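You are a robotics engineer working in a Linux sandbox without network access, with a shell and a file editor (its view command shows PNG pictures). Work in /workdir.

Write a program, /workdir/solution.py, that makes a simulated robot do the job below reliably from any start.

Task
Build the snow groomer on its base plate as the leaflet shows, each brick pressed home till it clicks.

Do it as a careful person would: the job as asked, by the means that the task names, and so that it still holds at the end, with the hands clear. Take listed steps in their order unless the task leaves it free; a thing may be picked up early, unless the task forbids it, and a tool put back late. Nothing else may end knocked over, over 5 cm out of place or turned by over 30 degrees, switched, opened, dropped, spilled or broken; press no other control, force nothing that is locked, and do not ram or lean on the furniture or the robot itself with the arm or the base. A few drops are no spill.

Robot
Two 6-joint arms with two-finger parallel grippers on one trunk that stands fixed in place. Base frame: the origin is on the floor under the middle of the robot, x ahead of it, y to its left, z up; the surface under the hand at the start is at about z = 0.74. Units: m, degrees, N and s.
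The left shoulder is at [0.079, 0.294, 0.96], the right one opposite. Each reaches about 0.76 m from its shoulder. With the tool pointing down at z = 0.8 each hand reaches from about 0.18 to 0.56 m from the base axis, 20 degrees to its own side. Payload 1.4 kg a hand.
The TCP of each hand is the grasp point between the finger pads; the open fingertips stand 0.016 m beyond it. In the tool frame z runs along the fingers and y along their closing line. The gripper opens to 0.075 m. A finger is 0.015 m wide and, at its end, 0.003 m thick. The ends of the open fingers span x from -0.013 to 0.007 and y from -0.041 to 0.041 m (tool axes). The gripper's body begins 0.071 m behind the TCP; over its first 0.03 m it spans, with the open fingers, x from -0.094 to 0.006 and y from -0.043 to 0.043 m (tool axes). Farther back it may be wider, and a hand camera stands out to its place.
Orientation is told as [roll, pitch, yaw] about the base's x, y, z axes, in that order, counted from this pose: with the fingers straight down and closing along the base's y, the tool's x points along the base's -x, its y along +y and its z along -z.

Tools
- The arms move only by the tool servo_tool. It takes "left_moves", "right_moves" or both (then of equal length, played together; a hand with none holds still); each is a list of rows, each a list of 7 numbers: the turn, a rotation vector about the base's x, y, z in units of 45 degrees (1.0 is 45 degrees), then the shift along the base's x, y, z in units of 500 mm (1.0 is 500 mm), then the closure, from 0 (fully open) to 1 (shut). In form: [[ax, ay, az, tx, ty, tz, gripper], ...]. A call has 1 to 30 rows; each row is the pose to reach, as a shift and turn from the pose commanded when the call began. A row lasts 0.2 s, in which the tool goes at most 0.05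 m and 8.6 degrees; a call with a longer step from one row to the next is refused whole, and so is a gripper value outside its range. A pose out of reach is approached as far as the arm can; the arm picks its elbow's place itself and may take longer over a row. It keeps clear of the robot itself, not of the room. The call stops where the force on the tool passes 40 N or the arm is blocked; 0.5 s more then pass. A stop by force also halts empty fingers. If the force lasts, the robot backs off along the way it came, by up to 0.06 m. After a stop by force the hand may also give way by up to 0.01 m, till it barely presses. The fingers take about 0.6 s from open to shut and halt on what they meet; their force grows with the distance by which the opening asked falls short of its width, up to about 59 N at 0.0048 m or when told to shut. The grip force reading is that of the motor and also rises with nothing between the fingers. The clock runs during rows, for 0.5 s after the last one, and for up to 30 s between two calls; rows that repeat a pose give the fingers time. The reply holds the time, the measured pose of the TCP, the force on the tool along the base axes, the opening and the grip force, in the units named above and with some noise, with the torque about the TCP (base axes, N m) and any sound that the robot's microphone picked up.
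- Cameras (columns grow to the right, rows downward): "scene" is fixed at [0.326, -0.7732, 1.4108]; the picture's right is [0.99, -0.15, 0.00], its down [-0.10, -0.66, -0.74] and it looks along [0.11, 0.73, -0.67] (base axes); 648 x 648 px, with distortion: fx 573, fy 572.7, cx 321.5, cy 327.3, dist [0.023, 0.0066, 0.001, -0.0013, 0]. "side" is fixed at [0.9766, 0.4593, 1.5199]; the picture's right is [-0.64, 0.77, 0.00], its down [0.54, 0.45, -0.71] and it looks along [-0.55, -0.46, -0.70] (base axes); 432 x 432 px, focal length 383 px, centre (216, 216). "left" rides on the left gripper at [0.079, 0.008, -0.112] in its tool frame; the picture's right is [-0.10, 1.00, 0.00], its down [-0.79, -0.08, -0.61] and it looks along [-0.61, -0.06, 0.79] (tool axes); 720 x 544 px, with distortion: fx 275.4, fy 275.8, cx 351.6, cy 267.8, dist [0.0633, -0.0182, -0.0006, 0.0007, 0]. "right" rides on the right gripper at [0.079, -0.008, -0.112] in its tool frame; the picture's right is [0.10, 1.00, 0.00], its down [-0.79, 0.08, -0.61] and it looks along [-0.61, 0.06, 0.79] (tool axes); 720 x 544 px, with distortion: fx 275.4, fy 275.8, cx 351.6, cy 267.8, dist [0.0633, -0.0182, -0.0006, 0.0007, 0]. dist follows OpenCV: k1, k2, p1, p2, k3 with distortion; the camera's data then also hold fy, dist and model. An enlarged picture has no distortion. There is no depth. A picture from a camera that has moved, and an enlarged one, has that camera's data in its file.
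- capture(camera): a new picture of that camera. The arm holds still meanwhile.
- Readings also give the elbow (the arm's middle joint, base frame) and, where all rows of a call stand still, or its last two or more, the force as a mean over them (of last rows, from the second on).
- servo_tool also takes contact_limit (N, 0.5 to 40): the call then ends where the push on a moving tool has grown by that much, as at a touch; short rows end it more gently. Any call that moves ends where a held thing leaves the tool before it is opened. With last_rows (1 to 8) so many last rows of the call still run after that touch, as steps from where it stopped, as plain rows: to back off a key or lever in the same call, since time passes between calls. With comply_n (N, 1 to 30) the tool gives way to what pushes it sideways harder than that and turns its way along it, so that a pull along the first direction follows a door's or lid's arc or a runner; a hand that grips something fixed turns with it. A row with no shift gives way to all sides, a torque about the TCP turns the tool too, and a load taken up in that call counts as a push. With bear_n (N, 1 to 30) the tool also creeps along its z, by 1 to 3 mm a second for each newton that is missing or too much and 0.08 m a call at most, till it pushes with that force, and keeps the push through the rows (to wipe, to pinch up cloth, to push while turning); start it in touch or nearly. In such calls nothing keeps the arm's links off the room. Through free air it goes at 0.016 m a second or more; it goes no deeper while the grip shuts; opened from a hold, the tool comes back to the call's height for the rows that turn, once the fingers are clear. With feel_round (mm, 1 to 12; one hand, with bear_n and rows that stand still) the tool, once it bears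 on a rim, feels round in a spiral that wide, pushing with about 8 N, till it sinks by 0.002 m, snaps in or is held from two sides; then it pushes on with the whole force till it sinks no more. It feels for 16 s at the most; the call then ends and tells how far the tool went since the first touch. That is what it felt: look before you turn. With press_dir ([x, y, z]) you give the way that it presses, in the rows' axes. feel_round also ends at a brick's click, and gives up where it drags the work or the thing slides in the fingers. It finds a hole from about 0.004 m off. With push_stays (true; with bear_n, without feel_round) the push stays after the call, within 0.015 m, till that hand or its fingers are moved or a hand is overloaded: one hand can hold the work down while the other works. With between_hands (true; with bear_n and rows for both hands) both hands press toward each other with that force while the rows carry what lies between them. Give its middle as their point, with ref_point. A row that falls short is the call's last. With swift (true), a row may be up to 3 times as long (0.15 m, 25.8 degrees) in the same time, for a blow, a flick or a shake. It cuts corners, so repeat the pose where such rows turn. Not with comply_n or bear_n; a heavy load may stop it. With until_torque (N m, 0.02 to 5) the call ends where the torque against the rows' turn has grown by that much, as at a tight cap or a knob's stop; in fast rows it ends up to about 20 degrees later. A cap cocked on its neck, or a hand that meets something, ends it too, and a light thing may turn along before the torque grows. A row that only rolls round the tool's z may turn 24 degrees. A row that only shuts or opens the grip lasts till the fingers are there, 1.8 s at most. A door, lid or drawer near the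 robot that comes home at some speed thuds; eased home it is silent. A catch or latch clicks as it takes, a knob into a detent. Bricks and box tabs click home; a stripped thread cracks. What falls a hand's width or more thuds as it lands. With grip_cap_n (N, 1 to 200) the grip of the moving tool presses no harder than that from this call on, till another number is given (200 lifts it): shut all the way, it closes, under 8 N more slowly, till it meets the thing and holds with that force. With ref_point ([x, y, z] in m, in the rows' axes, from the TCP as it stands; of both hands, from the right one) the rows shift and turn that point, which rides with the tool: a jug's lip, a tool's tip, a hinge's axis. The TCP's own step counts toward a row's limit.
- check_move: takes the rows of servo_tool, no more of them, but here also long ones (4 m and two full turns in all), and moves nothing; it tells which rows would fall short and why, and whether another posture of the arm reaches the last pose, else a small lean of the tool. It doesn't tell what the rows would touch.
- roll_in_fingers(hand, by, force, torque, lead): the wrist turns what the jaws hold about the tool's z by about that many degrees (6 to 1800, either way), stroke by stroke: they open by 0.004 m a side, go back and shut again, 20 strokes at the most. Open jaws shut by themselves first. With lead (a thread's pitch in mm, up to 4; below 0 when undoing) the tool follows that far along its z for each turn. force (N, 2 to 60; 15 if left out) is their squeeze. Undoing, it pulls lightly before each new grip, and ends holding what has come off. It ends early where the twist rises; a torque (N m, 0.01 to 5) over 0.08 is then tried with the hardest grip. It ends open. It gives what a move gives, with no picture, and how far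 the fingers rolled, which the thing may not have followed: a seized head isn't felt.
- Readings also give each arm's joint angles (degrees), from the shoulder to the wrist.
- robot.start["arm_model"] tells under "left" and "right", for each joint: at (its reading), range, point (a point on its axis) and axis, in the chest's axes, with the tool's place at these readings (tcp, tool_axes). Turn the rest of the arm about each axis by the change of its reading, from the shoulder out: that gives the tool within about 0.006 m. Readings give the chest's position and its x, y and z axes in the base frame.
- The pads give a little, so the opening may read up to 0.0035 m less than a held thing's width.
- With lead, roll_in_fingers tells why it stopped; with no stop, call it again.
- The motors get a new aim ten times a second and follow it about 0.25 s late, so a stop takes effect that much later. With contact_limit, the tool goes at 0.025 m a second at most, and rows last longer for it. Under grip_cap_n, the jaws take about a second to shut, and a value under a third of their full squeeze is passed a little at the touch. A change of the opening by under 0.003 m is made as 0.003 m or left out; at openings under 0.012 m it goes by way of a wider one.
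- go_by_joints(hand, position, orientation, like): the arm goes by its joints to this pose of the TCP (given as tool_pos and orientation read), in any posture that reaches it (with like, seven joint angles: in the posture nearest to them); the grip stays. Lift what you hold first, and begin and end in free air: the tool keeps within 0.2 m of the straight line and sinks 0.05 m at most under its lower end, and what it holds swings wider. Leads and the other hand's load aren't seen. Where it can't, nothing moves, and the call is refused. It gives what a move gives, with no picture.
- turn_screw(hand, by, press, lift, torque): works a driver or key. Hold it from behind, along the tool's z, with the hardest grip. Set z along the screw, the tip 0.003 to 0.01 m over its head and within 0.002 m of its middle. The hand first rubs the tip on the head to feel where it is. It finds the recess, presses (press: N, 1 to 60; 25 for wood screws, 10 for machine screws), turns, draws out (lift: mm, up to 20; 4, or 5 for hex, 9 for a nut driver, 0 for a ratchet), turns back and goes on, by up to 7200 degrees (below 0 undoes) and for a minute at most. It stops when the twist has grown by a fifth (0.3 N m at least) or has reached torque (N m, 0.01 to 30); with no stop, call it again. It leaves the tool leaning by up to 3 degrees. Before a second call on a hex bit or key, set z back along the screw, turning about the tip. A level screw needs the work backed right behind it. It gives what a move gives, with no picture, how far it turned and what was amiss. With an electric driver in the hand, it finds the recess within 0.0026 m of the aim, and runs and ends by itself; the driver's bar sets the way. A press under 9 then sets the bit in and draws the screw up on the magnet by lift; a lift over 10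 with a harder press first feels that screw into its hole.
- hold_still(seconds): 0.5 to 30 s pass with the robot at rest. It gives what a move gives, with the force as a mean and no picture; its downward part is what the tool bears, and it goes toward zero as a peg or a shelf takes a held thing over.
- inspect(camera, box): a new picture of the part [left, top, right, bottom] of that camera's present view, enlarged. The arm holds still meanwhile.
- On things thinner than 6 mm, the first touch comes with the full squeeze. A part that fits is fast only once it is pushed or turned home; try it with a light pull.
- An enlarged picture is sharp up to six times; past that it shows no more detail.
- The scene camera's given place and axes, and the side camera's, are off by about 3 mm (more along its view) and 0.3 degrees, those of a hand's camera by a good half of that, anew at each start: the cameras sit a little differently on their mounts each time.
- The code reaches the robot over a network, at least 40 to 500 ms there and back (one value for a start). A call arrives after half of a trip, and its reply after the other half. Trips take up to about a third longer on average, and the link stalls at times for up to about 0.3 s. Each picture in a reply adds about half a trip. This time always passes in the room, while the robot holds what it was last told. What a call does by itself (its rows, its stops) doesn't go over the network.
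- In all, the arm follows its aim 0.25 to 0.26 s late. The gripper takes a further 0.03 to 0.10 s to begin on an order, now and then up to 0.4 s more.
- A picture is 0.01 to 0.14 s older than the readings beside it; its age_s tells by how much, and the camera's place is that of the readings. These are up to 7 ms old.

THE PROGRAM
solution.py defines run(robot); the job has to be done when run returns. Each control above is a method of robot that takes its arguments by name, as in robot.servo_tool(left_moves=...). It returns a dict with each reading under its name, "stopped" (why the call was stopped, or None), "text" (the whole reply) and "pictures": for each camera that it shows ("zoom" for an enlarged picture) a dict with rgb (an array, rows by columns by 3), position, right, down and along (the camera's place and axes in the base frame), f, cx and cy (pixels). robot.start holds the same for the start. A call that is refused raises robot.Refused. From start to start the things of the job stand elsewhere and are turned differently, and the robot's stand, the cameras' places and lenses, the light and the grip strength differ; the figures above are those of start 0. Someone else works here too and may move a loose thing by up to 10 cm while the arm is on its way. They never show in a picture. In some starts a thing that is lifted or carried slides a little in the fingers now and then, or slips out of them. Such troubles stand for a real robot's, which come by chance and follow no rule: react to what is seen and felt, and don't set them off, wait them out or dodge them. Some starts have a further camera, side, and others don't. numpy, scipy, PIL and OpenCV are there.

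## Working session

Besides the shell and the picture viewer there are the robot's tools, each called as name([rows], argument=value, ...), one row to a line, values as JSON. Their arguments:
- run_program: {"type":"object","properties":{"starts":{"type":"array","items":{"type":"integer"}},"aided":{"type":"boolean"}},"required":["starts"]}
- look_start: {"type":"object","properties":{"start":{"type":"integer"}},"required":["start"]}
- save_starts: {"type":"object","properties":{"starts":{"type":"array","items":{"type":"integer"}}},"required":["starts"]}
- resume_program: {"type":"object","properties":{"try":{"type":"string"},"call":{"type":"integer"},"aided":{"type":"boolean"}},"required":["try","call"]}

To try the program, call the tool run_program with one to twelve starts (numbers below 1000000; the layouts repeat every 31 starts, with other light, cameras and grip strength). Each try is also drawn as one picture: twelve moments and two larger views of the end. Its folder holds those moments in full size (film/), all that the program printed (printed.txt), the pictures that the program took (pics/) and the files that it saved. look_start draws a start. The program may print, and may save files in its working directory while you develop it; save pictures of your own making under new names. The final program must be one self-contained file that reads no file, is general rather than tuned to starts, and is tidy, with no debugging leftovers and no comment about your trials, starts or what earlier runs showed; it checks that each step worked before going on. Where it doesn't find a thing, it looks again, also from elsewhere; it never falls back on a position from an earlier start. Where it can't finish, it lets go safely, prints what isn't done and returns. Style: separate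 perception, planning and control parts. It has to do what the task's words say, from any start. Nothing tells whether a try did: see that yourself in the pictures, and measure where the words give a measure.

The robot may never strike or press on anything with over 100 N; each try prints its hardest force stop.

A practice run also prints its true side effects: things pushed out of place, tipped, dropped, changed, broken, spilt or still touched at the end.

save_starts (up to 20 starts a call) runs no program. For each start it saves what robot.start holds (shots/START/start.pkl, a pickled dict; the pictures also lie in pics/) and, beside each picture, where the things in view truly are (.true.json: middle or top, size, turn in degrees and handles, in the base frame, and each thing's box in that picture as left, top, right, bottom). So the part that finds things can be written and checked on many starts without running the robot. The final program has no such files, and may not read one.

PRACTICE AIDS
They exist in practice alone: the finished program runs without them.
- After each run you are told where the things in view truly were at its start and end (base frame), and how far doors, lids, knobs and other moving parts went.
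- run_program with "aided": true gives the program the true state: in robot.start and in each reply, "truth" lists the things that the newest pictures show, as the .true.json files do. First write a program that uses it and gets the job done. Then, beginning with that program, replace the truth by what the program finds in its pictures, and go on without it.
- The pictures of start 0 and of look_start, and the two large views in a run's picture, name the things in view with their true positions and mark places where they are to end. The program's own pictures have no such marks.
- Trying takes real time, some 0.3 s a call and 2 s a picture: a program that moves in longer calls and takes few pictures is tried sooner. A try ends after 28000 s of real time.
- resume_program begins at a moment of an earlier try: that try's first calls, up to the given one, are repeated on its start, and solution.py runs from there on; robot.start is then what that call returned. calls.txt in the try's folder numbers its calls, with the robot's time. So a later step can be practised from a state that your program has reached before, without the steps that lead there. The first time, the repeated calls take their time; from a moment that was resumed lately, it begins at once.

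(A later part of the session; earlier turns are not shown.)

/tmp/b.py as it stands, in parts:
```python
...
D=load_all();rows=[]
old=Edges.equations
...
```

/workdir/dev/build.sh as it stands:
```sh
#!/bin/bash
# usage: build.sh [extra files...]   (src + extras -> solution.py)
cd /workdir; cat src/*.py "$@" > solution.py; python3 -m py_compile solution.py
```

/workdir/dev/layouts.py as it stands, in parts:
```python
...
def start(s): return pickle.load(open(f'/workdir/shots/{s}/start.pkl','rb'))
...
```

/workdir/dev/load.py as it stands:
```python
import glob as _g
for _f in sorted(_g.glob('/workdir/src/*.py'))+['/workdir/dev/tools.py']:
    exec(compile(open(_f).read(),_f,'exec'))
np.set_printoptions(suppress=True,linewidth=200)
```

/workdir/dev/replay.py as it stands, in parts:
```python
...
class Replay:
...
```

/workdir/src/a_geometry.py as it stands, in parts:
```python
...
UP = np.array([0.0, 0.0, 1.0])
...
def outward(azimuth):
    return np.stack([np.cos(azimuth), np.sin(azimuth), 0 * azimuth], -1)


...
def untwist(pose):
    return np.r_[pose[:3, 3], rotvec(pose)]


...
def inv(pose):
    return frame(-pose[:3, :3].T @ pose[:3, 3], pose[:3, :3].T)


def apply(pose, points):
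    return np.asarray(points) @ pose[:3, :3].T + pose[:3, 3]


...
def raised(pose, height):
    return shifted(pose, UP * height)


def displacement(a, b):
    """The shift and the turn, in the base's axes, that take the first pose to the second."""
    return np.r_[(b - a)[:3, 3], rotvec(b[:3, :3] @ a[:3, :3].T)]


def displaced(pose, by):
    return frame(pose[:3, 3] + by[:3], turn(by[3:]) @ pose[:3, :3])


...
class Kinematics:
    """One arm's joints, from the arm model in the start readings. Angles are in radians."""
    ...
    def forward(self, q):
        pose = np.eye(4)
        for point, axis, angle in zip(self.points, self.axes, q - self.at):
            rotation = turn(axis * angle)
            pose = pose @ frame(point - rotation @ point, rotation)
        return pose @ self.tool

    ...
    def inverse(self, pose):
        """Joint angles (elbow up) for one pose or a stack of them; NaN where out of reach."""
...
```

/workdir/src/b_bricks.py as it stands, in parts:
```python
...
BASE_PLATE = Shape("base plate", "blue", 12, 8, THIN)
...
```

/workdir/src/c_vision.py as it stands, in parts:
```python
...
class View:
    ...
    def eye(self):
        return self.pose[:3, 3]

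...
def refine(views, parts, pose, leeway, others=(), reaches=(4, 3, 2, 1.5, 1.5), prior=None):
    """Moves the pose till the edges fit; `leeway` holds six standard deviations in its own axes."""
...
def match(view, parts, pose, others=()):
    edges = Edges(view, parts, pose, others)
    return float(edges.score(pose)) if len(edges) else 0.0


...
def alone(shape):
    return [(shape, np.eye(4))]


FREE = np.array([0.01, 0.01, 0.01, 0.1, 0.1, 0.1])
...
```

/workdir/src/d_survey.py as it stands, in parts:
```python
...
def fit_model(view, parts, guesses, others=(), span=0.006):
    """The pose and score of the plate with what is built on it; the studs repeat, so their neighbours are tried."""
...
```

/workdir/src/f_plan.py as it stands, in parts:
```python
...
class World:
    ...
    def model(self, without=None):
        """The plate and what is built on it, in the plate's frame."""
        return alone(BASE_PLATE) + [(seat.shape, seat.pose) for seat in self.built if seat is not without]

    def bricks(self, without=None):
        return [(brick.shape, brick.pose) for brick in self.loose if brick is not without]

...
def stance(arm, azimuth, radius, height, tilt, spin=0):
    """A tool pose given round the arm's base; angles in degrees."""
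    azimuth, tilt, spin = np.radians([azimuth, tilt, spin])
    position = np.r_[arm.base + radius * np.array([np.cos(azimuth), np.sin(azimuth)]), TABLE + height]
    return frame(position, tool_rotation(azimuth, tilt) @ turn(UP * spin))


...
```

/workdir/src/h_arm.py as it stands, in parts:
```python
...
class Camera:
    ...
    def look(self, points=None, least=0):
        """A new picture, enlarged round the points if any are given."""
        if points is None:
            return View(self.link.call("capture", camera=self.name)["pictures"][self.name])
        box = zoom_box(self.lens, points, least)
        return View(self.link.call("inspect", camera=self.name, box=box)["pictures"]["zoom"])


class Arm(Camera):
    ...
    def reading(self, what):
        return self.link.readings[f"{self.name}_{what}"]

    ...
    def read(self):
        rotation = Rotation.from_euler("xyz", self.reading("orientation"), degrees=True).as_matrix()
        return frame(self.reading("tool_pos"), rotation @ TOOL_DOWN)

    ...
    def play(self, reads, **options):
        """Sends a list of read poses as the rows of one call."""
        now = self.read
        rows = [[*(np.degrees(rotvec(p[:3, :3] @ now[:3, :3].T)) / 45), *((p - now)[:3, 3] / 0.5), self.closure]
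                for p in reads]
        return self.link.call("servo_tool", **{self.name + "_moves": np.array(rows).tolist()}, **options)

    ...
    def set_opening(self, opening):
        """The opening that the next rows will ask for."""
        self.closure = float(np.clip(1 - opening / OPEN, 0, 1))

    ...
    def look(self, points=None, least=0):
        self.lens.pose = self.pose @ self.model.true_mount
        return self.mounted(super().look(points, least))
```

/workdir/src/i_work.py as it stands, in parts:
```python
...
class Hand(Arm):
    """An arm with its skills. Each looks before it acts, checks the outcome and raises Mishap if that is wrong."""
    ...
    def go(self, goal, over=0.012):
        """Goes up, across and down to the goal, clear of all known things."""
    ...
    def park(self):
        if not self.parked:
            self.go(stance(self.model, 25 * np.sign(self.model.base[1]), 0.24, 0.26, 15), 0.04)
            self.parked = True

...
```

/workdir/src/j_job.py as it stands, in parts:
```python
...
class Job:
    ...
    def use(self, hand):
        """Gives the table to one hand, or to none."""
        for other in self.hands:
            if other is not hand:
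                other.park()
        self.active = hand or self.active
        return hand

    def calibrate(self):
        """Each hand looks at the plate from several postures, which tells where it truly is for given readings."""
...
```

```bash
cd /workdir
cat > exp/hyst.py <<'E'
def _run(robot):
    job=Job(robot); job.calibrate(); w=job.world
    hand=min(job.hands,key=lambda h:np.linalg.norm(h.model.base-w.plate[:2,3])); job.use(hand)
    x,y=w.plate[:2,3]-hand.model.base; az=np.degrees(np.arctan2(y,x))
    hand.set_opening(0.05)
    hand.go(stance(hand.model,az,min(np.hypot(x,y)-0.02,0.45),0.06,5))
    K=hand.model.kinematics; D=[]; state=dict(q=K.inverse(hand.read),plate=w.plate)
    def rec(tag):
        v=hand.look(apply(state['plate'],BASE_PLATE.corners*1.1),300)
        p,s=fit_model(v,w.model(),[state['plate']],w.bricks(),0.006 if not D else 0.002); state['plate']=p
        D.append(dict(tag=tag,cmd=state['q'].copy(),read=hand.read,q=hand.q,cam=inv(p)@v.pose,tool=inv(p)@v.tool,plate=p,score=s,F=hand.force,T=hand.reading('wrist_torque')))
    def send(*qs):
        a=K.forward(state['q']); hand.play([displaced(hand.read,displacement(a,K.forward(q))) for q in qs]); state['q']=qs[-1]
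    rec('start')
    for j,step in enumerate([.04,.05,.06,.15,.15,.25]):
        for s in [1]*7+[-1]*14+[1]*7:
            send(state['q']+np.eye(6)[j]*np.radians(step)*s); rec(j)
    for s in [-1]*8+[1]*8:
        send(K.inverse(raised(K.forward(state['q']),s*0.001))); rec('z')
    pickle.dump(dict(D=D,K=K.__dict__,name=hand.name,arm=robot.start['arm_model'][hand.name],chest=robot.start['chest position'],values=hand.model.values),open('hyst.pkl','wb'))
    hand.park()
E
dev/build.sh dev/trace.py exp/hyst.py
```

```text
(no output)
```

run_program(starts=[100,102], aided=true)

```text
start 100: the program ran to its end; ended at 430 s after 427 calls; force stops 0; side effects: none; picture: runs/026_start100/film.png
truly, at the start (base frame, m): light blue base plate middle [0.62, -0.016, 0.745], turned 21.0 degrees; yellow two-by-four sloped brick middle [0.651, -0.49, 0.752], turned 132.0 degrees; grey two-by-four brick middle [0.57, 0.192, 0.752], turned -87.0 degrees; black two-by-two sloped brick middle [0.443, -0.422, 0.752], turned 159.0 degrees; black two-by-two sloped brick middle [0.533, -0.376, 0.752], turned 19.0 degrees; black two-by-four brick middle [0.636, -0.289, 0.752], turned 19.0 degrees; black two-by-four brick middle [0.441, 0.185, 0.752], turned 61.0 degrees; red two-by-six brick middle [0.544, 0.305, 0.752], turned 132.0 degrees; yellow one-by-two brick middle [0.473, -0.109, 0.752], turned -94.0 degrees; yellow one-by-two brick middle [0.428, 0.28, 0.752], turned -166.0 degrees; red two-by-six brick middle [0.527, -0.484, 0.752], turned 65.0 degrees; white two-by-four brick middle [0.416, 0.046, 0.752], turned -8.0 degrees; red two-by-four sloped brick middle [0.452, -0.274, 0.752], turned -118.0 degrees; red two-by-four building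 plate middle [0.592, -0.176, 0.745], turned 110.0 degrees; orange round brick middle [0.501, 0.388, 0.752], turned -84.0 degrees; grey round brick middle [0.62, 0.14, 0.752], turned -165.0 degrees
truly, at the end (base frame, m): light blue base plate middle [0.62, -0.016, 0.745], turned 21.0 degrees; yellow two-by-four sloped brick middle [0.651, -0.49, 0.752], turned 132.0 degrees; grey two-by-four brick middle [0.57, 0.192, 0.752], turned -87.0 degrees; black two-by-two sloped brick middle [0.443, -0.422, 0.752], turned 159.0 degrees; black two-by-two sloped brick middle [0.533, -0.376, 0.752], turned 19.0 degrees; black two-by-four brick middle [0.636, -0.289, 0.752], turned 19.0 degrees; black two-by-four brick middle [0.441, 0.185, 0.752], turned 61.0 degrees; red two-by-six brick middle [0.544, 0.305, 0.752], turned 132.0 degrees; yellow one-by-two brick middle [0.473, -0.109, 0.752], turned -94.0 degrees; yellow one-by-two brick middle [0.428, 0.28, 0.752], turned -166.0 degrees; red two-by-six brick middle [0.527, -0.484, 0.752], turned 65.0 degrees; white two-by-four brick middle [0.416, 0.046, 0.752], turned -8.0 degrees; red two-by-four sloped brick middle [0.452, -0.274, 0.752], turned -118.0 degrees; red two-by-four building plate middle [0.592, -0.176, 0.745], turned 110.0 degrees; orange round brick middle [0.501, 0.388, 0.752], turned -84.0 degrees; grey round brick middle [0.62, 0.14, 0.752], turned -165.0 degrees

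start 102: the program ran to its end; ended at 364 s after 422 calls; force stops 0; side effects: none; picture: runs/026_start102/film.png
truly, at the start (base frame, m): light blue base plate middle [0.571, -0.113, 0.745], turned 98.0 degrees; yellow two-by-four sloped brick middle [0.55, -0.308, 0.752], turned -15.0 degrees; grey two-by-four brick middle [0.519, 0.051, 0.752], turned -179.0 degrees; black two-by-two sloped brick middle [0.352, -0.379, 0.752], turned -82.0 degrees; black two-by-two sloped brick middle [0.551, -0.447, 0.752], turned 51.0 degrees; black two-by-four brick middle [0.429, -0.502, 0.752], turned 58.0 degrees; black two-by-four brick middle [0.52, 0.143, 0.752], turned -52.0 degrees; red two-by-six brick middle [0.496, 0.334, 0.752], turned 133.0 degrees; yellow one-by-two brick middle [0.404, 0.347, 0.752], turned 15.0 degrees; yellow one-by-two brick middle [0.364, 0.199, 0.752], turned -119.0 degrees; red two-by-six brick middle [0.412, -0.02, 0.752], turned -143.0 degrees; white two-by-four brick middle [0.343, -0.231, 0.752], turned 172.0 degrees; red two-by-four sloped brick middle [0.374, -0.158, 0.752], turned 0.0 degrees; red two-by-four building plate middle [0.454, -0.23, 0.745], turned -98.0 degrees; orange round brick middle [0.405, 0.125, 0.752], turned 66.0 degrees; grey round brick middle [0.452, 0.217, 0.752], turned -140.0 degrees
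truly, at the end (base frame, m): light blue base plate middle [0.571, -0.113, 0.745], turned 98.0 degrees; yellow two-by-four sloped brick middle [0.55, -0.308, 0.752], turned -15.0 degrees; grey two-by-four brick middle [0.519, 0.051, 0.752], turned -179.0 degrees; black two-by-two sloped brick middle [0.352, -0.379, 0.752], turned -82.0 degrees; black two-by-two sloped brick middle [0.551, -0.447, 0.752], turned 51.0 degrees; black two-by-four brick middle [0.429, -0.502, 0.752], turned 58.0 degrees; black two-by-four brick middle [0.52, 0.143, 0.752], turned -52.0 degrees; red two-by-six brick middle [0.496, 0.334, 0.752], turned 133.0 degrees; yellow one-by-two brick middle [0.404, 0.347, 0.752], turned 15.0 degrees; yellow one-by-two brick middle [0.364, 0.199, 0.752], turned -119.0 degrees; red two-by-six brick middle [0.412, -0.02, 0.752], turned -143.0 degrees; white two-by-four brick middle [0.343, -0.231, 0.752], turned 172.0 degrees; red two-by-four sloped brick middle [0.374, -0.158, 0.752], turned 0.0 degrees; red two-by-four building plate middle [0.454, -0.23, 0.745], turned -98.0 degrees; orange round brick middle [0.405, 0.125, 0.752], turned 66.0 degrees; grey round brick middle [0.452, 0.217, 0.752], turned -140.0 degrees
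```

```bash
cd /workdir; cat > dev/hyst.py <<'E'
exec(open('/workdir/dev/load.py').read()); import pickle,sys
for run in sys.argv[1:]:
    H=pickle.load(open('/workdir/runs/%s/hyst.pkl'%run,'rb'));D=H['D'];K=Kinematics(H['arm'],np.array(H['chest']))
    P=D[0]['plate'];print(run,H['name'],np.degrees(D[0]['q']).round())
    qr=np.array([K.inverse(d['read']) for d in D]);qt=np.array([K.inverse(P@d['tool']) for d in D]);qc=np.array([d['cmd'] for d in D])
    J=np.array([displacement(K.forward(qr[0]),K.forward(qr[0]+s)) for s in 1e-5*np.eye(6)])/1e-5
    lever=np.linalg.norm(J[:,:3],axis=1);print('lever',lever.round(3))
    for j in range(6):
        I=[i for i,d in enumerate(D) if d['tag']==j];i0=I[0]-1
        f=lambda a:' '.join('%3.0f'%(x*100) for x in np.degrees(a[I,j]-a[i0,j]))
        print('J%d cmd '%(j+1),f(qc));print('   read',f(qr));print('   true',f(qt))
    I=[i for i,d in enumerate(D) if d['tag']=='z'];i0=I[0]-1;az=qr[0,0]-K.zero[0];B=np.array([outward(az),np.cross(UP,outward(az)),UP])
    for n,g in(('read',lambda d:d['read']),('true',lambda d:P@d['tool'])):
        for k in range(3): print(n,'rtz'[k],' '.join('%4.1f'%(1e3*B[k]@(g(D[i])-g(D[i0]))[:3,3]) for i in I))
E
python3 dev/hyst.py 026_start100 026_start102
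```

```text
026_start100 right [27. 54. 66. 56. 91. -1.]
lever [0.452 0.459 0.381 0.244 0.166 0.044]
J1 cmd    4   8  12  16  20  24  28  24  20  16  12   8   4   0  -4  -8 -12 -16 -20 -24 -28 -24 -20 -16 -12  -8  -4   0
   read  -1   7   7   7  17  16  22  15  16  10  10  10  -2  -2  -2 -12 -13 -14 -20 -20 -35 -36 -36 -27 -27 -27 -17 -16
   true  -1  -0  -0   0  -0   1   3   4   4   3   4   4   4   4   4   0  -0  -1 -10 -10 -26 -27 -27 -27 -27 -28 -28 -28
J2 cmd    5  10  15  20  25  30  35  30  25  20  15  10   5   0  -5 -10 -15 -20 -25 -30 -35 -30 -25 -20 -15 -10  -5   0
   read  -0   8   7  13   9  12   8   9   6  13  12  15  17  16  20  14  20  20  18  20  10  10   9  11  11  10  22  16
   true   1   2   2   9  10  11  10  11  12  11  11  12  13  14  15  16  15  14  14  13  13  11  12  12  12  10  11  11
J3 cmd    6  12  18  24  30  36  42  36  30  24  18  12   6   0  -6 -12 -18 -24 -30 -36 -42 -36 -30 -24 -18 -12  -6   0
   read  19  19  27  27  59  -2  23  28  25  18   2 -34 -29 -33 -45 -48 -50 -34 -79 -88 -90 -93 -66 -40 -40  -3   3   6
   true   9  14  13  14  44 -20   7   8  -4  -7 -13 -30 -30 -30 -28 -54 -54 -60 -88 -87 -95 -99 -75 -50 -49  -7  -5  -5
J4 cmd   15  30  45  60  75  90 105  90  75  60  45  30  15   0 -15 -30 -45 -60 -75 -90 -105 -90 -75 -60 -45 -30 -15   0
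   read  10   8  12  16  60  70  62  88  91  70  84  58  69  73   3   2  13 -76 -51 -63 -66 -53 -63 -66 -71 -63 -49 -44
   true   8   9  15  15  64  72  68  83  84  82  84  64  68  72   5  -0   3 -74 -60 -58 -58 -59 -71 -69 -65 -51 -51 -45
J5 cmd   15  30  45  60  75  90 105  90  75  60  45  30  15   0 -15 -30 -45 -60 -75 -90 -105 -90 -75 -60 -45 -30 -15   0
   read  -0  10  10  10  60  60  60  60  60  50  60  60  40  40 -10 -10 -10 -50 -60 -60 -60 -60 -60 -60 -50 -50 -40 -40
   true   0  11   9   9  55  55  54  54  55  55  55  56  43  44  -0   1  -0 -45 -44 -45 -47 -46 -46 -47 -47 -47 -38 -39
J6 cmd   25  50  75 100 125 150 175 150 125 100  75  50  25   0 -25 -50 -75 -100 -125 -150 -175 -150 -125 -100 -75 -50 -25  -0
   read  -1  35  35  49  64  90 114 114 113 110  88  88  58  32  10  -2 -75 -80 -106 -123 -159 -155 -156 -119 -120 -97 -79 -39
   true   1  37  39  49  67  90 113 114 115 113  92  91  64  39  17   1 -70 -80 -100 -115 -154 -155 -154 -123 -124 -97 -83 -45
read r -1.1 -1.5 -0.4 -0.6 -0.9 -1.3 -1.3 -1.5 -1.4 -1.4 -1.3 -1.5 -0.7 -0.5 -0.4 -0.3
read t  0.2  0.2 -0.2  0.5  0.4  0.1  0.1 -0.0  0.4  0.3  0.2  0.1 -0.3 -0.4  0.2  0.0
read z -1.3 -2.0 -2.5 -3.3 -4.2 -5.1 -6.0 -6.9 -7.4 -7.3 -7.2 -6.7 -5.1 -4.4 -2.9 -2.4
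true r -1.0 -1.5 -0.9 -0.8 -0.9 -1.1 -1.2 -1.1 -1.3 -1.3 -1.3 -1.5 -0.7 -0.6 -0.4 -0.5
true t  0.0  0.1  0.1  0.1  0.1  0.1  0.1  0.1  0.1  0.1  0.1  0.1  0.1  0.1  0.1  0.1
true z -0.9 -1.7 -2.6 -3.1 -3.9 -4.6 -5.4 -7.0 -7.3 -7.2 -7.2 -6.9 -5.0 -4.5 -3.0 -2.3
026_start102 right [20. 55. 64. 57. 91.  1.]
lever [0.45  0.459 0.376 0.244 0.166 0.044]
J1 cmd    4   8  12  16  20  24  28  24  20  16  12   8   4   0  -4  -8 -12 -16 -20 -24 -28 -24 -20 -16 -12  -8  -4   0
   read   5   6   6  10  13  13  21  21  22  16   6   6   7   1   1  -3  -3  -5 -23 -24 -24 -24 -20 -11 -11 -10 -10  -1
   true  -1  -1  -1  -1  -1  -1  -0   0   1   1   1   0   0   0  -0  -1  -1  -2 -20 -21 -22 -23 -23 -23 -23 -23 -23 -24
J2 cmd    5  10  15  20  25  30  35  30  25  20  15  10   5   0  -5 -10 -15 -20 -25 -30 -35 -30 -25 -20 -15 -10  -5   0
   read  -2   9   9   6  11  80  78  82  85  83  83  86  89  75  50  56  38  36  35  35  13  13  23  12  12   7   6  31
   true   1  -0   1   1   2  76  75  77  76  77  75  77  76  76  57  56  47  46  36  32  14  12  11  10  10   8   7  18
J3 cmd    6  12  18  24  30  36  42  36  30  24  18  12   6   0  -6 -12 -18 -24 -30 -36 -42 -36 -30 -24 -18 -12  -6   0
   read  41  47  25 108  31  31  58  63  64  22  19  53  35  30 -25 -25  34   5 -30 -25 -28 -33  33  43  43   9   8  70
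   true  21  24  24  91  26  24  52  53  54  31   8  40  35  33 -34 -36  23  11 -27 -29 -32 -31  18  35  35   2   1  55
J4 cmd   15  30  45  60  75  90 105  90  75  60  45  30  15   0 -15 -30 -45 -60 -75 -90 -105 -90 -75 -60 -45 -30 -15   0
   read  -3  -3  45  28  36  33  95  95 110 107 105 113 112  36  55  19   9   7   9 -80 -65 -76 -80 -59 -57 -47 -23 -32
   true   4   4  36  36  32  35 101 103 109 106 105 117 114  35  43  14  -0   0   1 -78 -70 -69 -69 -52 -55 -50 -33 -34
J5 cmd   15  30  45  60  75  90 105  90  75  60  45  30  15   0 -15 -30 -45 -60 -75 -90 -105 -90 -75 -60 -45 -30 -15   0
   read  -1  -1  19  19  79  69  69  79  79  79  49  49  49  -1  -1  -1  -0 -21 -71 -71 -71 -71 -71 -72 -71 -51 -51  -1
   true   0  -1  15  16  66  68  67  67  67  68  50  50  51  -0   1   0   0 -16 -67 -66 -65 -66 -67 -67 -67 -52 -51  -5
J6 cmd   25  50  75 100 125 150 175 150 125 100  75  50  25   0 -25 -50 -75 -100 -125 -150 -175 -150 -125 -100 -75 -50 -25   0
   read  15  33  57  73 109 120 145 146 137 137 110  85  67  41  14  -8 -35 -60 -76 -106 -121 -121 -119 -119 -90 -71 -51 -20
   true  14  32  61  80 105 115 141 141 142 141 117  95  78  50  19   0 -32 -52 -70 -103 -118 -119 -118 -119 -94 -73 -55 -21
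read r  0.0  0.0 -0.3 -0.4 -0.4 -0.8 -1.1 -1.0 -0.9 -1.0 -1.1 -0.9 -0.9 -1.2 -1.4 -1.3
read t  0.0  0.0 -0.1 -0.1 -0.1 -0.0 -0.0  0.4 -0.2 -0.1 -0.0 -0.2 -0.1  0.0 -0.0 -0.1
read z -0.2 -0.2 -1.0 -1.9 -2.9 -4.1 -4.6 -6.7 -6.4 -6.1 -6.2 -5.2 -4.9 -4.4 -3.1 -1.9
true r  0.1 -0.0 -0.1 -0.5 -0.4 -0.6 -0.9 -1.3 -1.2 -1.4 -1.4 -1.1 -1.1 -1.6 -1.5 -1.6
true t  0.0  0.0  0.0  0.1  0.1  0.1  0.1  0.1  0.2  0.1  0.2  0.2  0.2  0.2  0.2  0.2
true z -0.0 -0.1 -0.7 -1.7 -2.5 -3.9 -4.5 -6.3 -6.3 -6.4 -6.4 -5.7 -5.5 -4.9 -3.5 -2.6
```

```bash
cd /workdir; cat > /tmp/h2.py <<'E'
exec(open('/workdir/dev/load.py').read()); import pickle,sys
run=sys.argv[1]
H=pickle.load(open('/workdir/runs/%s/hyst.pkl'%run,'rb'));D=H['D'];K=Kinematics(H['arm'],np.array(H['chest']))
P=D[0]['plate']
qr=np.array([K.inverse(d['read']) for d in D]);qt=np.array([K.inverse(P@d['tool']) for d in D]);qc=np.array([d['cmd'] for d in D])
az=qr[0,0]-K.zero[0];B=np.array([outward(az),np.cross(UP,outward(az)),UP])
for i,d in enumerate(D):
    if str(d['tag']) in sys.argv[2:]:
        c=K.forward(qc[i]);f=lambda a:' '.join('%4.0f'%x for x in a)
        print(d['tag'],'cmd',f(B@(c-D[0]['read'])[:3,3]*1e4),'| read-cmd',f(B@(d['read']-c)[:3,3]*1e4),'| true-cmd',f(B@((P@d['tool']-c)-(P@D[0]['tool']-D[0]['read']))[:3,3]*1e4),'| q-qc',f(np.degrees(qr[i]-qc[i])*100),'| F',f(B@d['F']*10))
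E
python3 /tmp/h2.py 026_start102 0 1 2 | cut -c1-140
```

```text
0 cmd   -0    4   -0 | read-cmd   12    1    1 | true-cmd   11   -4   -1 | q-qc    1   18  -37   10    1    5 | F    7    1    4
0 cmd   -0    7   -0 | read-cmd   10   -2   -1 | true-cmd   10   -8   -2 | q-qc   -2   14  -26    2    1    6 | F  -10  -13    9
0 cmd   -0   10   -0 | read-cmd   10   -5   -2 | true-cmd    9  -11   -2 | q-qc   -6   27  -46   19    0    6 | F   -2   -6    5
0 cmd   -0   13   -0 | read-cmd   -3   -5  -14 | true-cmd   -8  -14  -22 | q-qc   -6   13   10  -13   -0   -0 | F   51   -5   -4
0 cmd   -0   16   -0 | read-cmd   -5   -6  -17 | true-cmd   -9  -17  -22 | q-qc   -7   21    3   -4   -0    3 | F    9    7  -11
0 cmd   -0   19   -0 | read-cmd   -5   -9  -17 | true-cmd   -8  -20  -22 | q-qc  -11   21    3   -4   -0    3 | F    6  -12    6
0 cmd   -0   22   -0 | read-cmd   -3   -5  -16 | true-cmd   -5  -23  -19 | q-qc   -7   15   11  -15    0   11 | F  -21   -3   -3
0 cmd   -0   19   -0 | read-cmd   -2   -2  -16 | true-cmd   -4  -19  -19 | q-qc   -3   18    6  -13    0   11 | F  -23    9   -7
0 cmd   -0   16   -0 | read-cmd   -2    2  -15 | true-cmd   -4  -16  -19 | q-qc    2   18    3  -11    0   12 | F  -14   -2   -2
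0 cmd   -0   13   -0 | read-cmd    9   -0   -8 | true-cmd    9  -13  -10 | q-qc   -0   18  -17  -11    1    6 | F   16    3    0
0 cmd   -0   10   -0 | read-cmd    7   -5   -9 | true-cmd    9   -9  -10 | q-qc   -6   12   -2  -20    1    6 | F   -0    8   13
0 cmd   -0    7   -0 | read-cmd    7   -2   -9 | true-cmd    8   -6  -11 | q-qc   -2   12   -2  -20    1    6 | F   -5    4    8
0 cmd   -0    4   -0 | read-cmd    6    2   -9 | true-cmd    8   -3  -12 | q-qc    3    9    3  -22    1    7 | F   -6    6   -4
0 cmd   -0    0   -0 | read-cmd    6    1   -8 | true-cmd    8   -0  -12 | q-qc    1   10   -1  -19    0    1 | F   12   -0    0
0 cmd   -0   -3   -0 | read-cmd    6    4   -8 | true-cmd    8    2  -12 | q-qc    5   10   -1  -19    0    1 | F    3   -0    8
0 cmd   -0   -6   -0 | read-cmd    7    3   -7 | true-cmd    7    5  -12 | q-qc    5   11   -6  -15    1    7 | F   10   -6    8
0 cmd   -0   -9   -0 | read-cmd    7    7   -9 | true-cmd    7    8  -12 | q-qc    9   13   -4  -18    1    7 | F   14    2    8
0 cmd   -0  -12   -0 | read-cmd    4    9  -11 | true-cmd    5   11  -14 | q-qc   11   19  -11   -9    0    5 | F   10    2    8
0 cmd   -0  -15   -0 | read-cmd    5   -3  -10 | true-cmd    3   -2  -15 | q-qc   -3   21  -16   -5   -1  -13 | F   20    4    4
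0 cmd   -1  -18   -0 | read-cmd    4   -1  -11 | true-cmd    3    1  -15 | q-qc    0   18   -8  -10   -1  -14 | F   20    1   12
0 cmd   -1  -22   -0 | read-cmd    4    2  -11 | true-cmd    2    3  -15 | q-qc    4   18   -8  -10   -1  -14 | F   18    5   -1
0 cmd   -1  -18   -0 | read-cmd    4   -1  -11 | true-cmd    2   -1  -15 | q-qc    0   18   -8  -10   -1  -14 | F   18    4   -2
0 cmd   -0  -15   -0 | read-cmd    4   -1  -12 | true-cmd    2   -4  -15 | q-qc    0   19   -8  -12   -1  -10 | F  -14  -10   -7
0 cmd   -0  -12   -0 | read-cmd   -1    3  -13 | true-cmd   -3   -7  -18 | q-qc    5   18   -3   -6   -1  -11 | F   23   10    6
0 cmd   -0   -9   -0 | read-cmd   -1   -0  -14 | true-cmd   -3  -10  -19 | q-qc    1   19   -2   -7   -1  -11 | F   28  -13   -2
0 cmd   -0   -6   -0 | read-cmd   -2   -3  -14 | true-cmd   -3  -13  -19 | q-qc   -2   16    3  -10   -1  -10 | F   10   -2    0
0 cmd   -0   -3   -0 | read-cmd   -2   -6  -14 | true-cmd   -3  -16  -19 | q-qc   -6   16    3  -10   -1  -10 | F    7    5    0
0 cmd   -0    0   -0 | read-cmd    2   -2  -13 | true-cmd    1  -20  -15 | q-qc   -1   14    5  -19   -1  -11 | F   12   -8   -3
1 cmd   -2    0   -4 | read-cmd    2   -2  -10 | true-cmd    2  -19  -12 | q-qc   -1    7   10  -23   -1  -11 | F    2   -3    4
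1 cmd   -3    0   -8 | read-cmd    3   -1   -8 | true-cmd    2  -19   -9 | q-qc   -0   13   -4   -9   -1  -10 | F    2   -9    0
1 cmd   -5    0  -11 | read-cmd    4   -1   -5 | true-cmd    3  -19   -6 | q-qc   -0    8   -4   -9   -1  -10 | F    3  -10    5
1 cmd   -6    0  -15 | read-cmd    4   -2   -2 | true-cmd    4  -19   -2 | q-qc   -1    0    3  -14   -1  -11 | F   10   -2    2
1 cmd   -7    0  -19 | read-cmd    5   -3   -5 | true-cmd    4  -19   -5 | q-qc   -2   -1   12  -26   -1  -12 | F   -0   -1    4
1 cmd   -9    0  -23 | read-cmd    2    2  -14 | true-cmd   -0  -18  -18 | q-qc    3   63  -81   58   -2   -7 | F   29    2   -9
1 cmd  -10    0  -26 | read-cmd    2   -5  -14 | true-cmd    1  -18  -15 | q-qc   -5   57  -71   49   -2  -15 | F  -24    4    5
1 cmd   -9    0  -23 | read-cmd    3    2  -14 | true-cmd    0  -18  -19 | q-qc    3   66  -86   60   -2   -7 | F  -13   -1   -3
1 cmd   -7    0  -19 | read-cmd    3    1  -18 | true-cmd   -1  -17  -22 | q-qc    2   74  -91   62   -2   -8 | F  -15   -3    6
1 cmd   -6    0  -15 | read-cmd    1    1  -19 | true-cmd   -2  -17  -26 | q-qc    2   76  -94   67   -2   -8 | F   12    2    7
1 cmd   -5    0  -11 | read-cmd   -0    1  -23 | true-cmd   -4  -17  -29 | q-qc    2   81  -94   67   -2   -8 | F   11   -1    1
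1 cmd   -3    0   -8 | read-cmd    5   -3  -21 | true-cmd    2  -17  -26 | q-qc   -3   89 -112   73   -2  -13 | F  -13    4   -3
1 cmd   -2    0   -4 | read-cmd    6   -3  -22 | true-cmd    3  -16  -26 | q-qc   -3   98 -127   83   -2  -13 | F  -13    4  -11
1 cmd   -0    0   -0 | read-cmd    5   -1  -20 | true-cmd    5  -16  -25 | q-qc   -1   89 -114   76   -2  -11 | F  -21    0    0
1 cmd    1    0    4 | read-cmd   -2    1  -27 | true-cmd   -6  -20  -37 | q-qc    9   69  -62   38   19   -1 | F   47    1  -12
1 cmd    2    0    8 | read-cmd   -6    1  -34 | true-cmd   -9  -19  -41 | q-qc   10   79  -64   44   18  -10 | F   37   -3   -5
1 cmd    4    0   11 | read-cmd   -8   -1  -32 | true-cmd  -11  -19  -40 | q-qc    7   67  -43   32   19   -3 | F   41    4   -2
1 cmd    5    0   15 | read-cmd  -10   -1  -36 | true-cmd  -13  -18  -44 | q-qc    7   69  -39   30   19   -3 | F   35   -2   -6
1 cmd    6    0   19 | read-cmd   -4   -6  -29 | true-cmd   -8  -13  -37 | q-qc  -13   74  -66   46  -21  -13 | F   45    2   -2
1 cmd    8    0   23 | read-cmd   -5   -1  -30 | true-cmd   -9  -12  -39 | q-qc   -4   78  -71   53  -12  -14 | F    9    1  -15
1 cmd    9    0   26 | read-cmd  -13   -3  -30 | true-cmd  -16  -12  -36 | q-qc   -6   62  -38   40  -12  -16 | F   40   -9  -10
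1 cmd    8    0   23 | read-cmd  -12   -3  -27 | true-cmd  -15  -12  -32 | q-qc   -6   57  -38   40  -12  -16 | F   30   -2   -4
1 cmd    6    0   19 | read-cmd   -1   -3  -17 | true-cmd   -6  -13  -22 | q-qc   -6   61  -71   54  -11  -16 | F  -13    5   -7
1 cmd    5    0   15 | read-cmd   -5   -5  -17 | true-cmd   -8  -12  -24 | q-qc   -8   46  -43   36  -12  -18 | F   28   -4    2
1 cmd    4    0   11 | read-cmd   -3   -5  -13 | true-cmd   -7  -12  -20 | q-qc   -8   41  -43   36  -12  -18 | F   26   -8    7
1 cmd    2    0    8 | read-cmd  -16   -3  -22 | true-cmd  -17  -12  -28 | q-qc   -6   30   -1   20  -12  -16 | F   40    0   -4
1 cmd    1    0    4 | read-cmd  -12   -3  -21 | true-cmd  -12  -12  -25 | q-qc   -6   24    7    3  -12  -16 | F   14    0    6
1 cmd   -0    0   -0 | read-cmd   11   -1   -6 | true-cmd   10  -13   -6 | q-qc   -4   44  -69   34  -11  -14 | F  -39   -6    6
2 cmd   -4    0   -2 | read-cmd    3   -2   -9 | true-cmd    3  -12  -12 | q-qc   -5   30  -34   18  -11  -15 | F   17    3   -1
2 cmd   -7    0   -4 | read-cmd    5   -2   -8 | true-cmd    5  -13  -10 | q-qc   -5   28  -34   14  -11  -15 | F   10    2    4
2 cmd  -10    0   -7 | read-cmd    8   -2   -5 | true-cmd    8  -12   -8 | q-qc   -5   40  -62   33  -12  -15 | F   13    3    7
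2 cmd  -13    0   -9 | read-cmd  -13   -2  -26 | true-cmd  -15  -12  -31 | q-qc   -5   27   15   -6  -12  -14 | F   32    8   -6
2 cmd  -17    0  -11 | read-cmd   10   -0   -4 | true-cmd    9  -12   -5 | q-qc   -3   41  -68   36  -12  -13 | F  -38   -5    2
2 cmd  -20    0  -13 | read-cmd   14   -0   -2 | true-cmd   13  -12   -3 | q-qc   -3   41  -74   36  -12  -13 | F  -27   -2    3
2 cmd  -23    0  -16 | read-cmd    5   -1   -7 | true-cmd    3  -12  -11 | q-qc   -4   38  -53   32  -12  -14 | F   13   -2   -4
2 cmd  -20    0  -13 | read-cmd    1   -1  -10 | true-cmd   -1  -12  -14 | q-qc   -4   36  -42   30  -12  -14 | F    4   13   -2
2 cmd  -17    0  -11 | read-cmd   -3   -1  -13 | true-cmd   -4  -12  -16 | q-qc   -4   36  -35   28  -12  -14 | F    6    3    0
2 cmd  -13    0   -9 | read-cmd    5   -4   -7 | true-cmd    3  -12  -10 | q-qc   -8   48  -71   48  -12   -8 | F  -34    3    0
2 cmd  -10    0   -7 | read-cmd    9   -3   -2 | true-cmd    9  -12   -3 | q-qc   -6   39  -67   40  -12  -16 | F  -34   -3    1
2 cmd   -7    0   -4 | read-cmd   -3    4  -14 | true-cmd   -4  -12  -19 | q-qc    3   33  -28   22  -11   -7 | F   19    4    9
2 cmd   -4    0   -2 | read-cmd   -3   -1  -15 | true-cmd   -4  -12  -20 | q-qc   -4   42  -40   32  -12  -14 | F  -25   -1    1
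2 cmd   -0    0   -0 | read-cmd   -5   -3  -21 | true-cmd   -7  -12  -21 | q-qc   -6   49  -38   29  -12  -16 | F  -18   -4   -7
2 cmd    3    0    2 | read-cmd   15   -1   -1 | true-cmd   14  -12   -1 | q-qc   -3   48  -88   45  -11  -13 | F  -44    2    8
2 cmd    6    0    4 | read-cmd   12   -1   -3 | true-cmd   12  -12   -3 | q-qc   -3   48  -82   45  -11  -13 | F  -33   -6    1
2 cmd    9    0    7 | read-cmd  -11    1  -29 | true-cmd   -9  -12  -29 | q-qc   -1   48  -17   17  -11  -11 | F  -15    8   -9
2 cmd   13    0    9 | read-cmd   -2   -0  -22 | true-cmd   -6  -12  -27 | q-qc   -2   51  -40   23  -11  -12 | F  -15    0   -8
2 cmd   16    0   11 | read-cmd    8   -2  -15 | true-cmd    9  -12  -15 | q-qc   -4   56  -68   32  -11  -14 | F  -49   -0   -2
2 cmd   19    0   14 | read-cmd    8   -3  -16 | true-cmd    7  -12  -17 | q-qc   -5   51  -57   22  -11  -15 | F  -29    3    3
2 cmd   22    0   16 | read-cmd    5   -2  -16 | true-cmd    4  -12  -19 | q-qc   -4   50  -55   27  -10  -14 | F  -10   -4    3
2 cmd   19    0   14 | read-cmd    9   -2  -14 | true-cmd    7  -12  -16 | q-qc   -5   53  -66   29  -10  -15 | F   -1   -1    0
2 cmd   16    0   11 | read-cmd  -10    2  -28 | true-cmd  -11  -12  -31 | q-qc   -0   41   -6    5  -11  -10 | F   -3   -8    2
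2 cmd   13    0    9 | read-cmd   -9    1  -25 | true-cmd  -11  -12  -32 | q-qc   -1   34   -1    1  -11  -11 | F   38   -2   -3
2 cmd    9    0    7 | read-cmd   -5    1  -23 | true-cmd   -8  -12  -29 | q-qc   -1   34   -7    1  -11  -11 | F   40    1   -4
2 cmd    6    0    4 | read-cmd    7   -2  -12 | true-cmd    5  -12  -14 | q-qc   -5   42  -48   18  -11  -15 | F  -18    3   -7
2 cmd    3    0    2 | read-cmd   10   -2   -9 | true-cmd    9  -12  -11 | q-qc   -5   41  -55   20  -11  -15 | F  -22    4   -7
2 cmd   -0    0   -0 | read-cmd   -8   -3  -23 | true-cmd   -9  -12  -29 | q-qc   -6   30    1   -2  -12  -16 | F   30    1   -5
```

```bash
cd /workdir; cat dev/replay.py dev/load.py; cat > dev/seated.py <<'E'
# replays a run and prints, at each look at the model with empty hands, how each built brick sits
exec(open('/workdir/dev/load.py').read()); import pickle,sys; exec(open('/workdir/dev/logs.py').read())
R=Replay(sys.argv[1],int(sys.argv[3]));lo=int(sys.argv[2]);old=Hand.locate_plate
def lp(self,guesses,span,view=None,others=()):
    view=view or self.look(apply(guesses[0], BASE_PLATE.corners * 1.2), 300)
    pose=old(self,guesses,span,view,others)
    if R.i>=lo and not self.load and self.world.built:
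        w=self.world;p=refine([view],alone(BASE_PLATE),pose,FREE,[(s.shape,pose@s.pose) for s in w.built]);out=[]
        for s in w.built[-int(sys.argv[4]):]:
            o=[(sh,p@q) for sh,q in w.model(s)]
            f=refine([view],alone(s.shape),p@s.pose,np.array([.0003,.0003,.002,.03,.03,.003]),o)
            e=untwist(inv(p@s.pose)@f);out.append('%s z%.1f %.1f %.1f (%.2f)'%(s.shape.name[:8],e[2]*1e3,*np.degrees(e[3:5]),match(view,alone(s.shape),f,o)))
        print(R.i,'short',self.unclicked,' | '.join(out),flush=True)
    return pose
Hand.locate_plate=lp
try: run(R)
except Replay.End: pass
E
export OMP_NUM_THREADS=1; (timeout 570 python3 dev/seated.py 025_start100 300 396 2 > /tmp/a.txt 2>&1 &  timeout 570 python3 dev/seated.py 025_start108 100 560 3 > /tmp/b.txt 2>&1; wait); cat /tmp/a.txt /tmp/b.txt
```

```text
import pickle,json
class Replay:
    class Refused(Exception): pass
    def __init__(s,run,start=None):
        s.log=pickle.load(open(run+'/log.pkl','rb'));s.i=0
        if s.log[0][0]=='start': s.start=s.log[0][2];s.log=s.log[1:]
        else:
            s.start=pickle.load(open(f'/workdir/shots/{start}/start.pkl','rb'))
            import sys;sys.path.insert(0,'/workdir/dev');import layouts
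            s.start['truth']=json.load(open(f'/workdir/shots/{start}/pics/000_scene.true.json'))['things']
            s.start['truth']=s.log[0][2].get('truth') or s.start['truth']
    def __getattr__(s,name):
        def f(**k):
            n,a,r=s.log[s.i];s.i+=1
            assert n==name,(s.i,n,name)
            return r
        return f
import glob as _g
for _f in sorted(_g.glob('/workdir/src/*.py'))+['/workdir/dev/tools.py']:
    exec(compile(open(_f).read(),_f,'exec'))
np.set_printoptions(suppress=True,linewidth=200)
   [152]  heard: click
   [201]  heard: click
the black 2x2 slope doesn't show in the right hand as it should
   [248] it sank and bears again, or is held from two sides the right tool went since the first touch: [-0.0048, 0.0006, -0.0041] heard: click
   [272]  heard: click
   [318]  heard: click
323 short 0 black 2x z0.1 0.1 -0.6 (0.75) | black 2x z-0.1 -0.0 -0.3 (0.70)
   [371]  the right tool went since the first touch: [-0.0025, 0.0079, -0.0034]
   [378] the force on the tool passed its limit at 43 N (the readings are from after the stop)
383 short 1 black 2x z-0.2 0.2 -0.2 (0.67) | black 2x z0.6 -0.1 -1.7 (0.67)
385 short 1 black 2x z-0.1 -0.1 0.1 (0.72) | black 2x z0.5 -0.1 -2.2 (0.71)
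387 short 1 black 2x z-0.1 -0.1 0.1 (0.73) | black 2x z0.5 -0.1 -2.2 (0.71)
   [392] the force on the tool passed its limit at 48 N (the readings are from after the stop)
the base plate isn't where it was
   [101]  the right tool went since the first touch: [0.0002, 0.0024, -0.0027]
   [108] the force on the tool passed its limit at 42 N (the readings are from after the stop)
112 short 1 grey 2x4 z0.9 -0.0 -2.3 (0.62)
115 short 1 grey 2x4 z0.9 0.1 -1.9 (0.72)
117 short 1 grey 2x4 z0.8 0.2 -1.9 (0.68)
   [120]  heard: click
   [143]  the right tool went since the first touch: [0.0048, 0.0056, -0.0034]
   [150] the force on the tool passed its limit at 44 N (the readings are from after the stop)
155 short 1 grey 2x4 z0.0 0.0 0.0 (0.00) | yellow 2 z0.9 0.1 -1.8 (0.64)
157 short 1 grey 2x4 z0.1 0.1 0.2 (0.69) | yellow 2 z0.6 0.1 -2.5 (0.71)
159 short 1 grey 2x4 z0.2 0.2 0.3 (0.69) | yellow 2 z0.6 0.2 -2.6 (0.72)
   [164] the force on the tool passed its limit at 42 N (the readings are from after the stop) heard: click
   [187]  heard: click
192 short 0 grey 2x4 z0.2 0.1 0.4 (0.69) | yellow 2 z0.1 -0.1 0.8 (0.73) | black 2x z-0.5 -0.1 -0.7 (0.60)
   [227]  heard: click
232 short 0 yellow 2 z-0.1 0.3 0.7 (0.78) | black 2x z-0.1 0.0 -0.2 (0.66) | black 2x z-0.4 0.1 -0.6 (0.64)
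   [256]  the right tool went since the first touch: [-0.0055, 0.0003, -0.0017]
   [262]  heard: click
267 short 0 black 2x z-0.0 0.0 0.7 (0.65) | black 2x z0.0 0.1 -0.2 (0.65) | black 2x z-0.2 -0.0 0.2 (0.68)
   [309]  the right tool went since the first touch: [-0.0029, 0.0026, -0.0025]
   [314]  heard: pop
   [318]  heard: click
   [319] the force on the tool passed its limit at 45 N (the readings are from after the stop)
323 short 1 black 2x z-0.0 -0.2 0.4 (0.66) | black 2x z-0.1 -0.0 0.1 (0.64) | black 2x z-0.4 -0.1 -0.4 (0.66)
325 short 1 black 2x z0.0 -0.0 0.3 (0.64) | black 2x z-0.2 -0.0 0.2 (0.66) | black 2x z-0.4 0.2 -0.1 (0.64)
327 short 1 black 2x z-0.1 -0.0 0.3 (0.60) | black 2x z-0.2 -0.1 0.2 (0.65) | black 2x z-0.5 0.2 -0.1 (0.61)
   [332] the force on the tool passed its limit at 44 N (the readings are from after the stop)
337 short 1 black 2x z-0.1 -0.2 -0.0 (0.60) | black 2x z-0.4 0.1 1.0 (0.69) | black 2x z-0.3 0.1 -0.1 (0.61)
339 short 1 black 2x z-0.1 -0.3 -0.0 (0.59) | black 2x z-0.2 0.1 0.3 (0.70) | black 2x z-0.2 0.1 -0.2 (0.63)
   [344] the force on the tool passed its limit at 42 N (the readings are from after the stop)
349 short 1 black 2x z0.0 -0.2 0.1 (0.67) | black 2x z0.2 0.2 0.2 (0.60) | black 2x z-0.5 -0.1 -0.2 (0.59)
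351 short 1 black 2x z0.0 -0.1 -0.0 (0.64) | black 2x z-0.1 -0.2 0.1 (0.62) | black 2x z-0.5 -0.0 -0.1 (0.59)
   [356] the force on the tool passed its limit at 44 N (the readings are from after the stop)
359 short 1 black 2x z0.1 -0.1 0.2 (0.66) | black 2x z-0.1 0.3 0.1 (0.61) | black 2x z-0.5 0.2 -0.1 (0.62)
361 short 1 black 2x z-0.0 -0.3 -0.2 (0.61) | black 2x z-0.3 -0.0 0.5 (0.63) | black 2x z-0.6 -0.1 -0.1 (0.60)
363 short 1 black 2x z0.0 -0.4 -0.0 (0.63) | black 2x z-0.2 0.1 0.4 (0.64) | black 2x z-0.4 0.1 -0.3 (0.60)
   [368] the force on the tool passed its limit at 45 N (the readings are from after the stop)
373 short 1 black 2x z-0.2 -0.4 -0.3 (0.59) | black 2x z-0.3 0.1 0.1 (0.64) | black 2x z-0.4 -0.0 -0.2 (0.58)
375 short 1 black 2x z-0.0 -0.5 -0.1 (0.57) | black 2x z-0.2 -0.0 -0.0 (0.65) | black 2x z-0.2 0.1 -0.2 (0.55)
   [380] the force on the tool passed its limit at 46 N (the readings are from after the stop)
384 short 1 black 2x z0.1 -0.2 -0.0 (0.64) | black 2x z-0.3 -0.0 -0.1 (0.65) | black 2x z-0.6 -0.1 -0.2 (0.60)
386 short 1 black 2x z0.2 -0.1 0.2 (0.66) | black 2x z-0.4 0.0 0.0 (0.64) | black 2x z-0.4 -0.1 -0.3 (0.62)
   [391] the force on the tool passed its limit at 43 N (the readings are from after the stop)
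396 short 1 black 2x z-0.0 -0.2 -0.2 (0.61) | black 2x z-0.2 0.1 -0.2 (0.69) | black 2x z-0.2 -0.0 -0.2 (0.64)
398 short 1 black 2x z-0.2 -0.3 -0.2 (0.59) | black 2x z-0.2 0.2 -0.1 (0.70) | black 2x z-0.2 -0.1 -0.2 (0.64)
   [399]  heard: click
   [422] it sank and bears again, or is held from two sides the right tool went since the first touch: [-0.0016, 0.0002, -0.0041] heard: click
427 short 0 black 2x z0.0 0.2 0.1 (0.62) | black 2x z-0.3 -0.1 0.0 (0.63) | yellow 1 z0.1 0.2 0.6 (0.64)
   [462]  heard: click
466 short 0 black 2x z-0.0 0.0 -0.2 (0.63) | yellow 1 z-0.0 0.6 -0.5 (0.72) | yellow 1 z0.4 0.6 -0.0 (0.68)
   [498]  the right tool went since the first touch: [-0.0011, 0.0045, -0.0038]
   [505] the force on the tool passed its limit at 43 N (the readings are from after the stop)
510 short 1 yellow 1 z0.2 -0.5 0.3 (0.72) | yellow 1 z0.3 0.1 -0.6 (0.76) | red 2x6  z0.3 0.1 -1.2 (0.74)
512 short 1 yellow 1 z0.3 -0.4 0.1 (0.79) | yellow 1 z0.2 0.4 -0.4 (0.71) | red 2x6  z0.2 -0.1 -1.3 (0.74)
514 short 1 yellow 1 z0.4 -0.4 0.1 (0.78) | yellow 1 z0.2 0.2 -0.5 (0.69) | red 2x6  z0.1 0.0 -1.4 (0.72)
   [516]  heard: click
the red 2x6 brick isn't where it was
   [551]  heard: click
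the left hand shut at 41 mm instead of 32 mm
```

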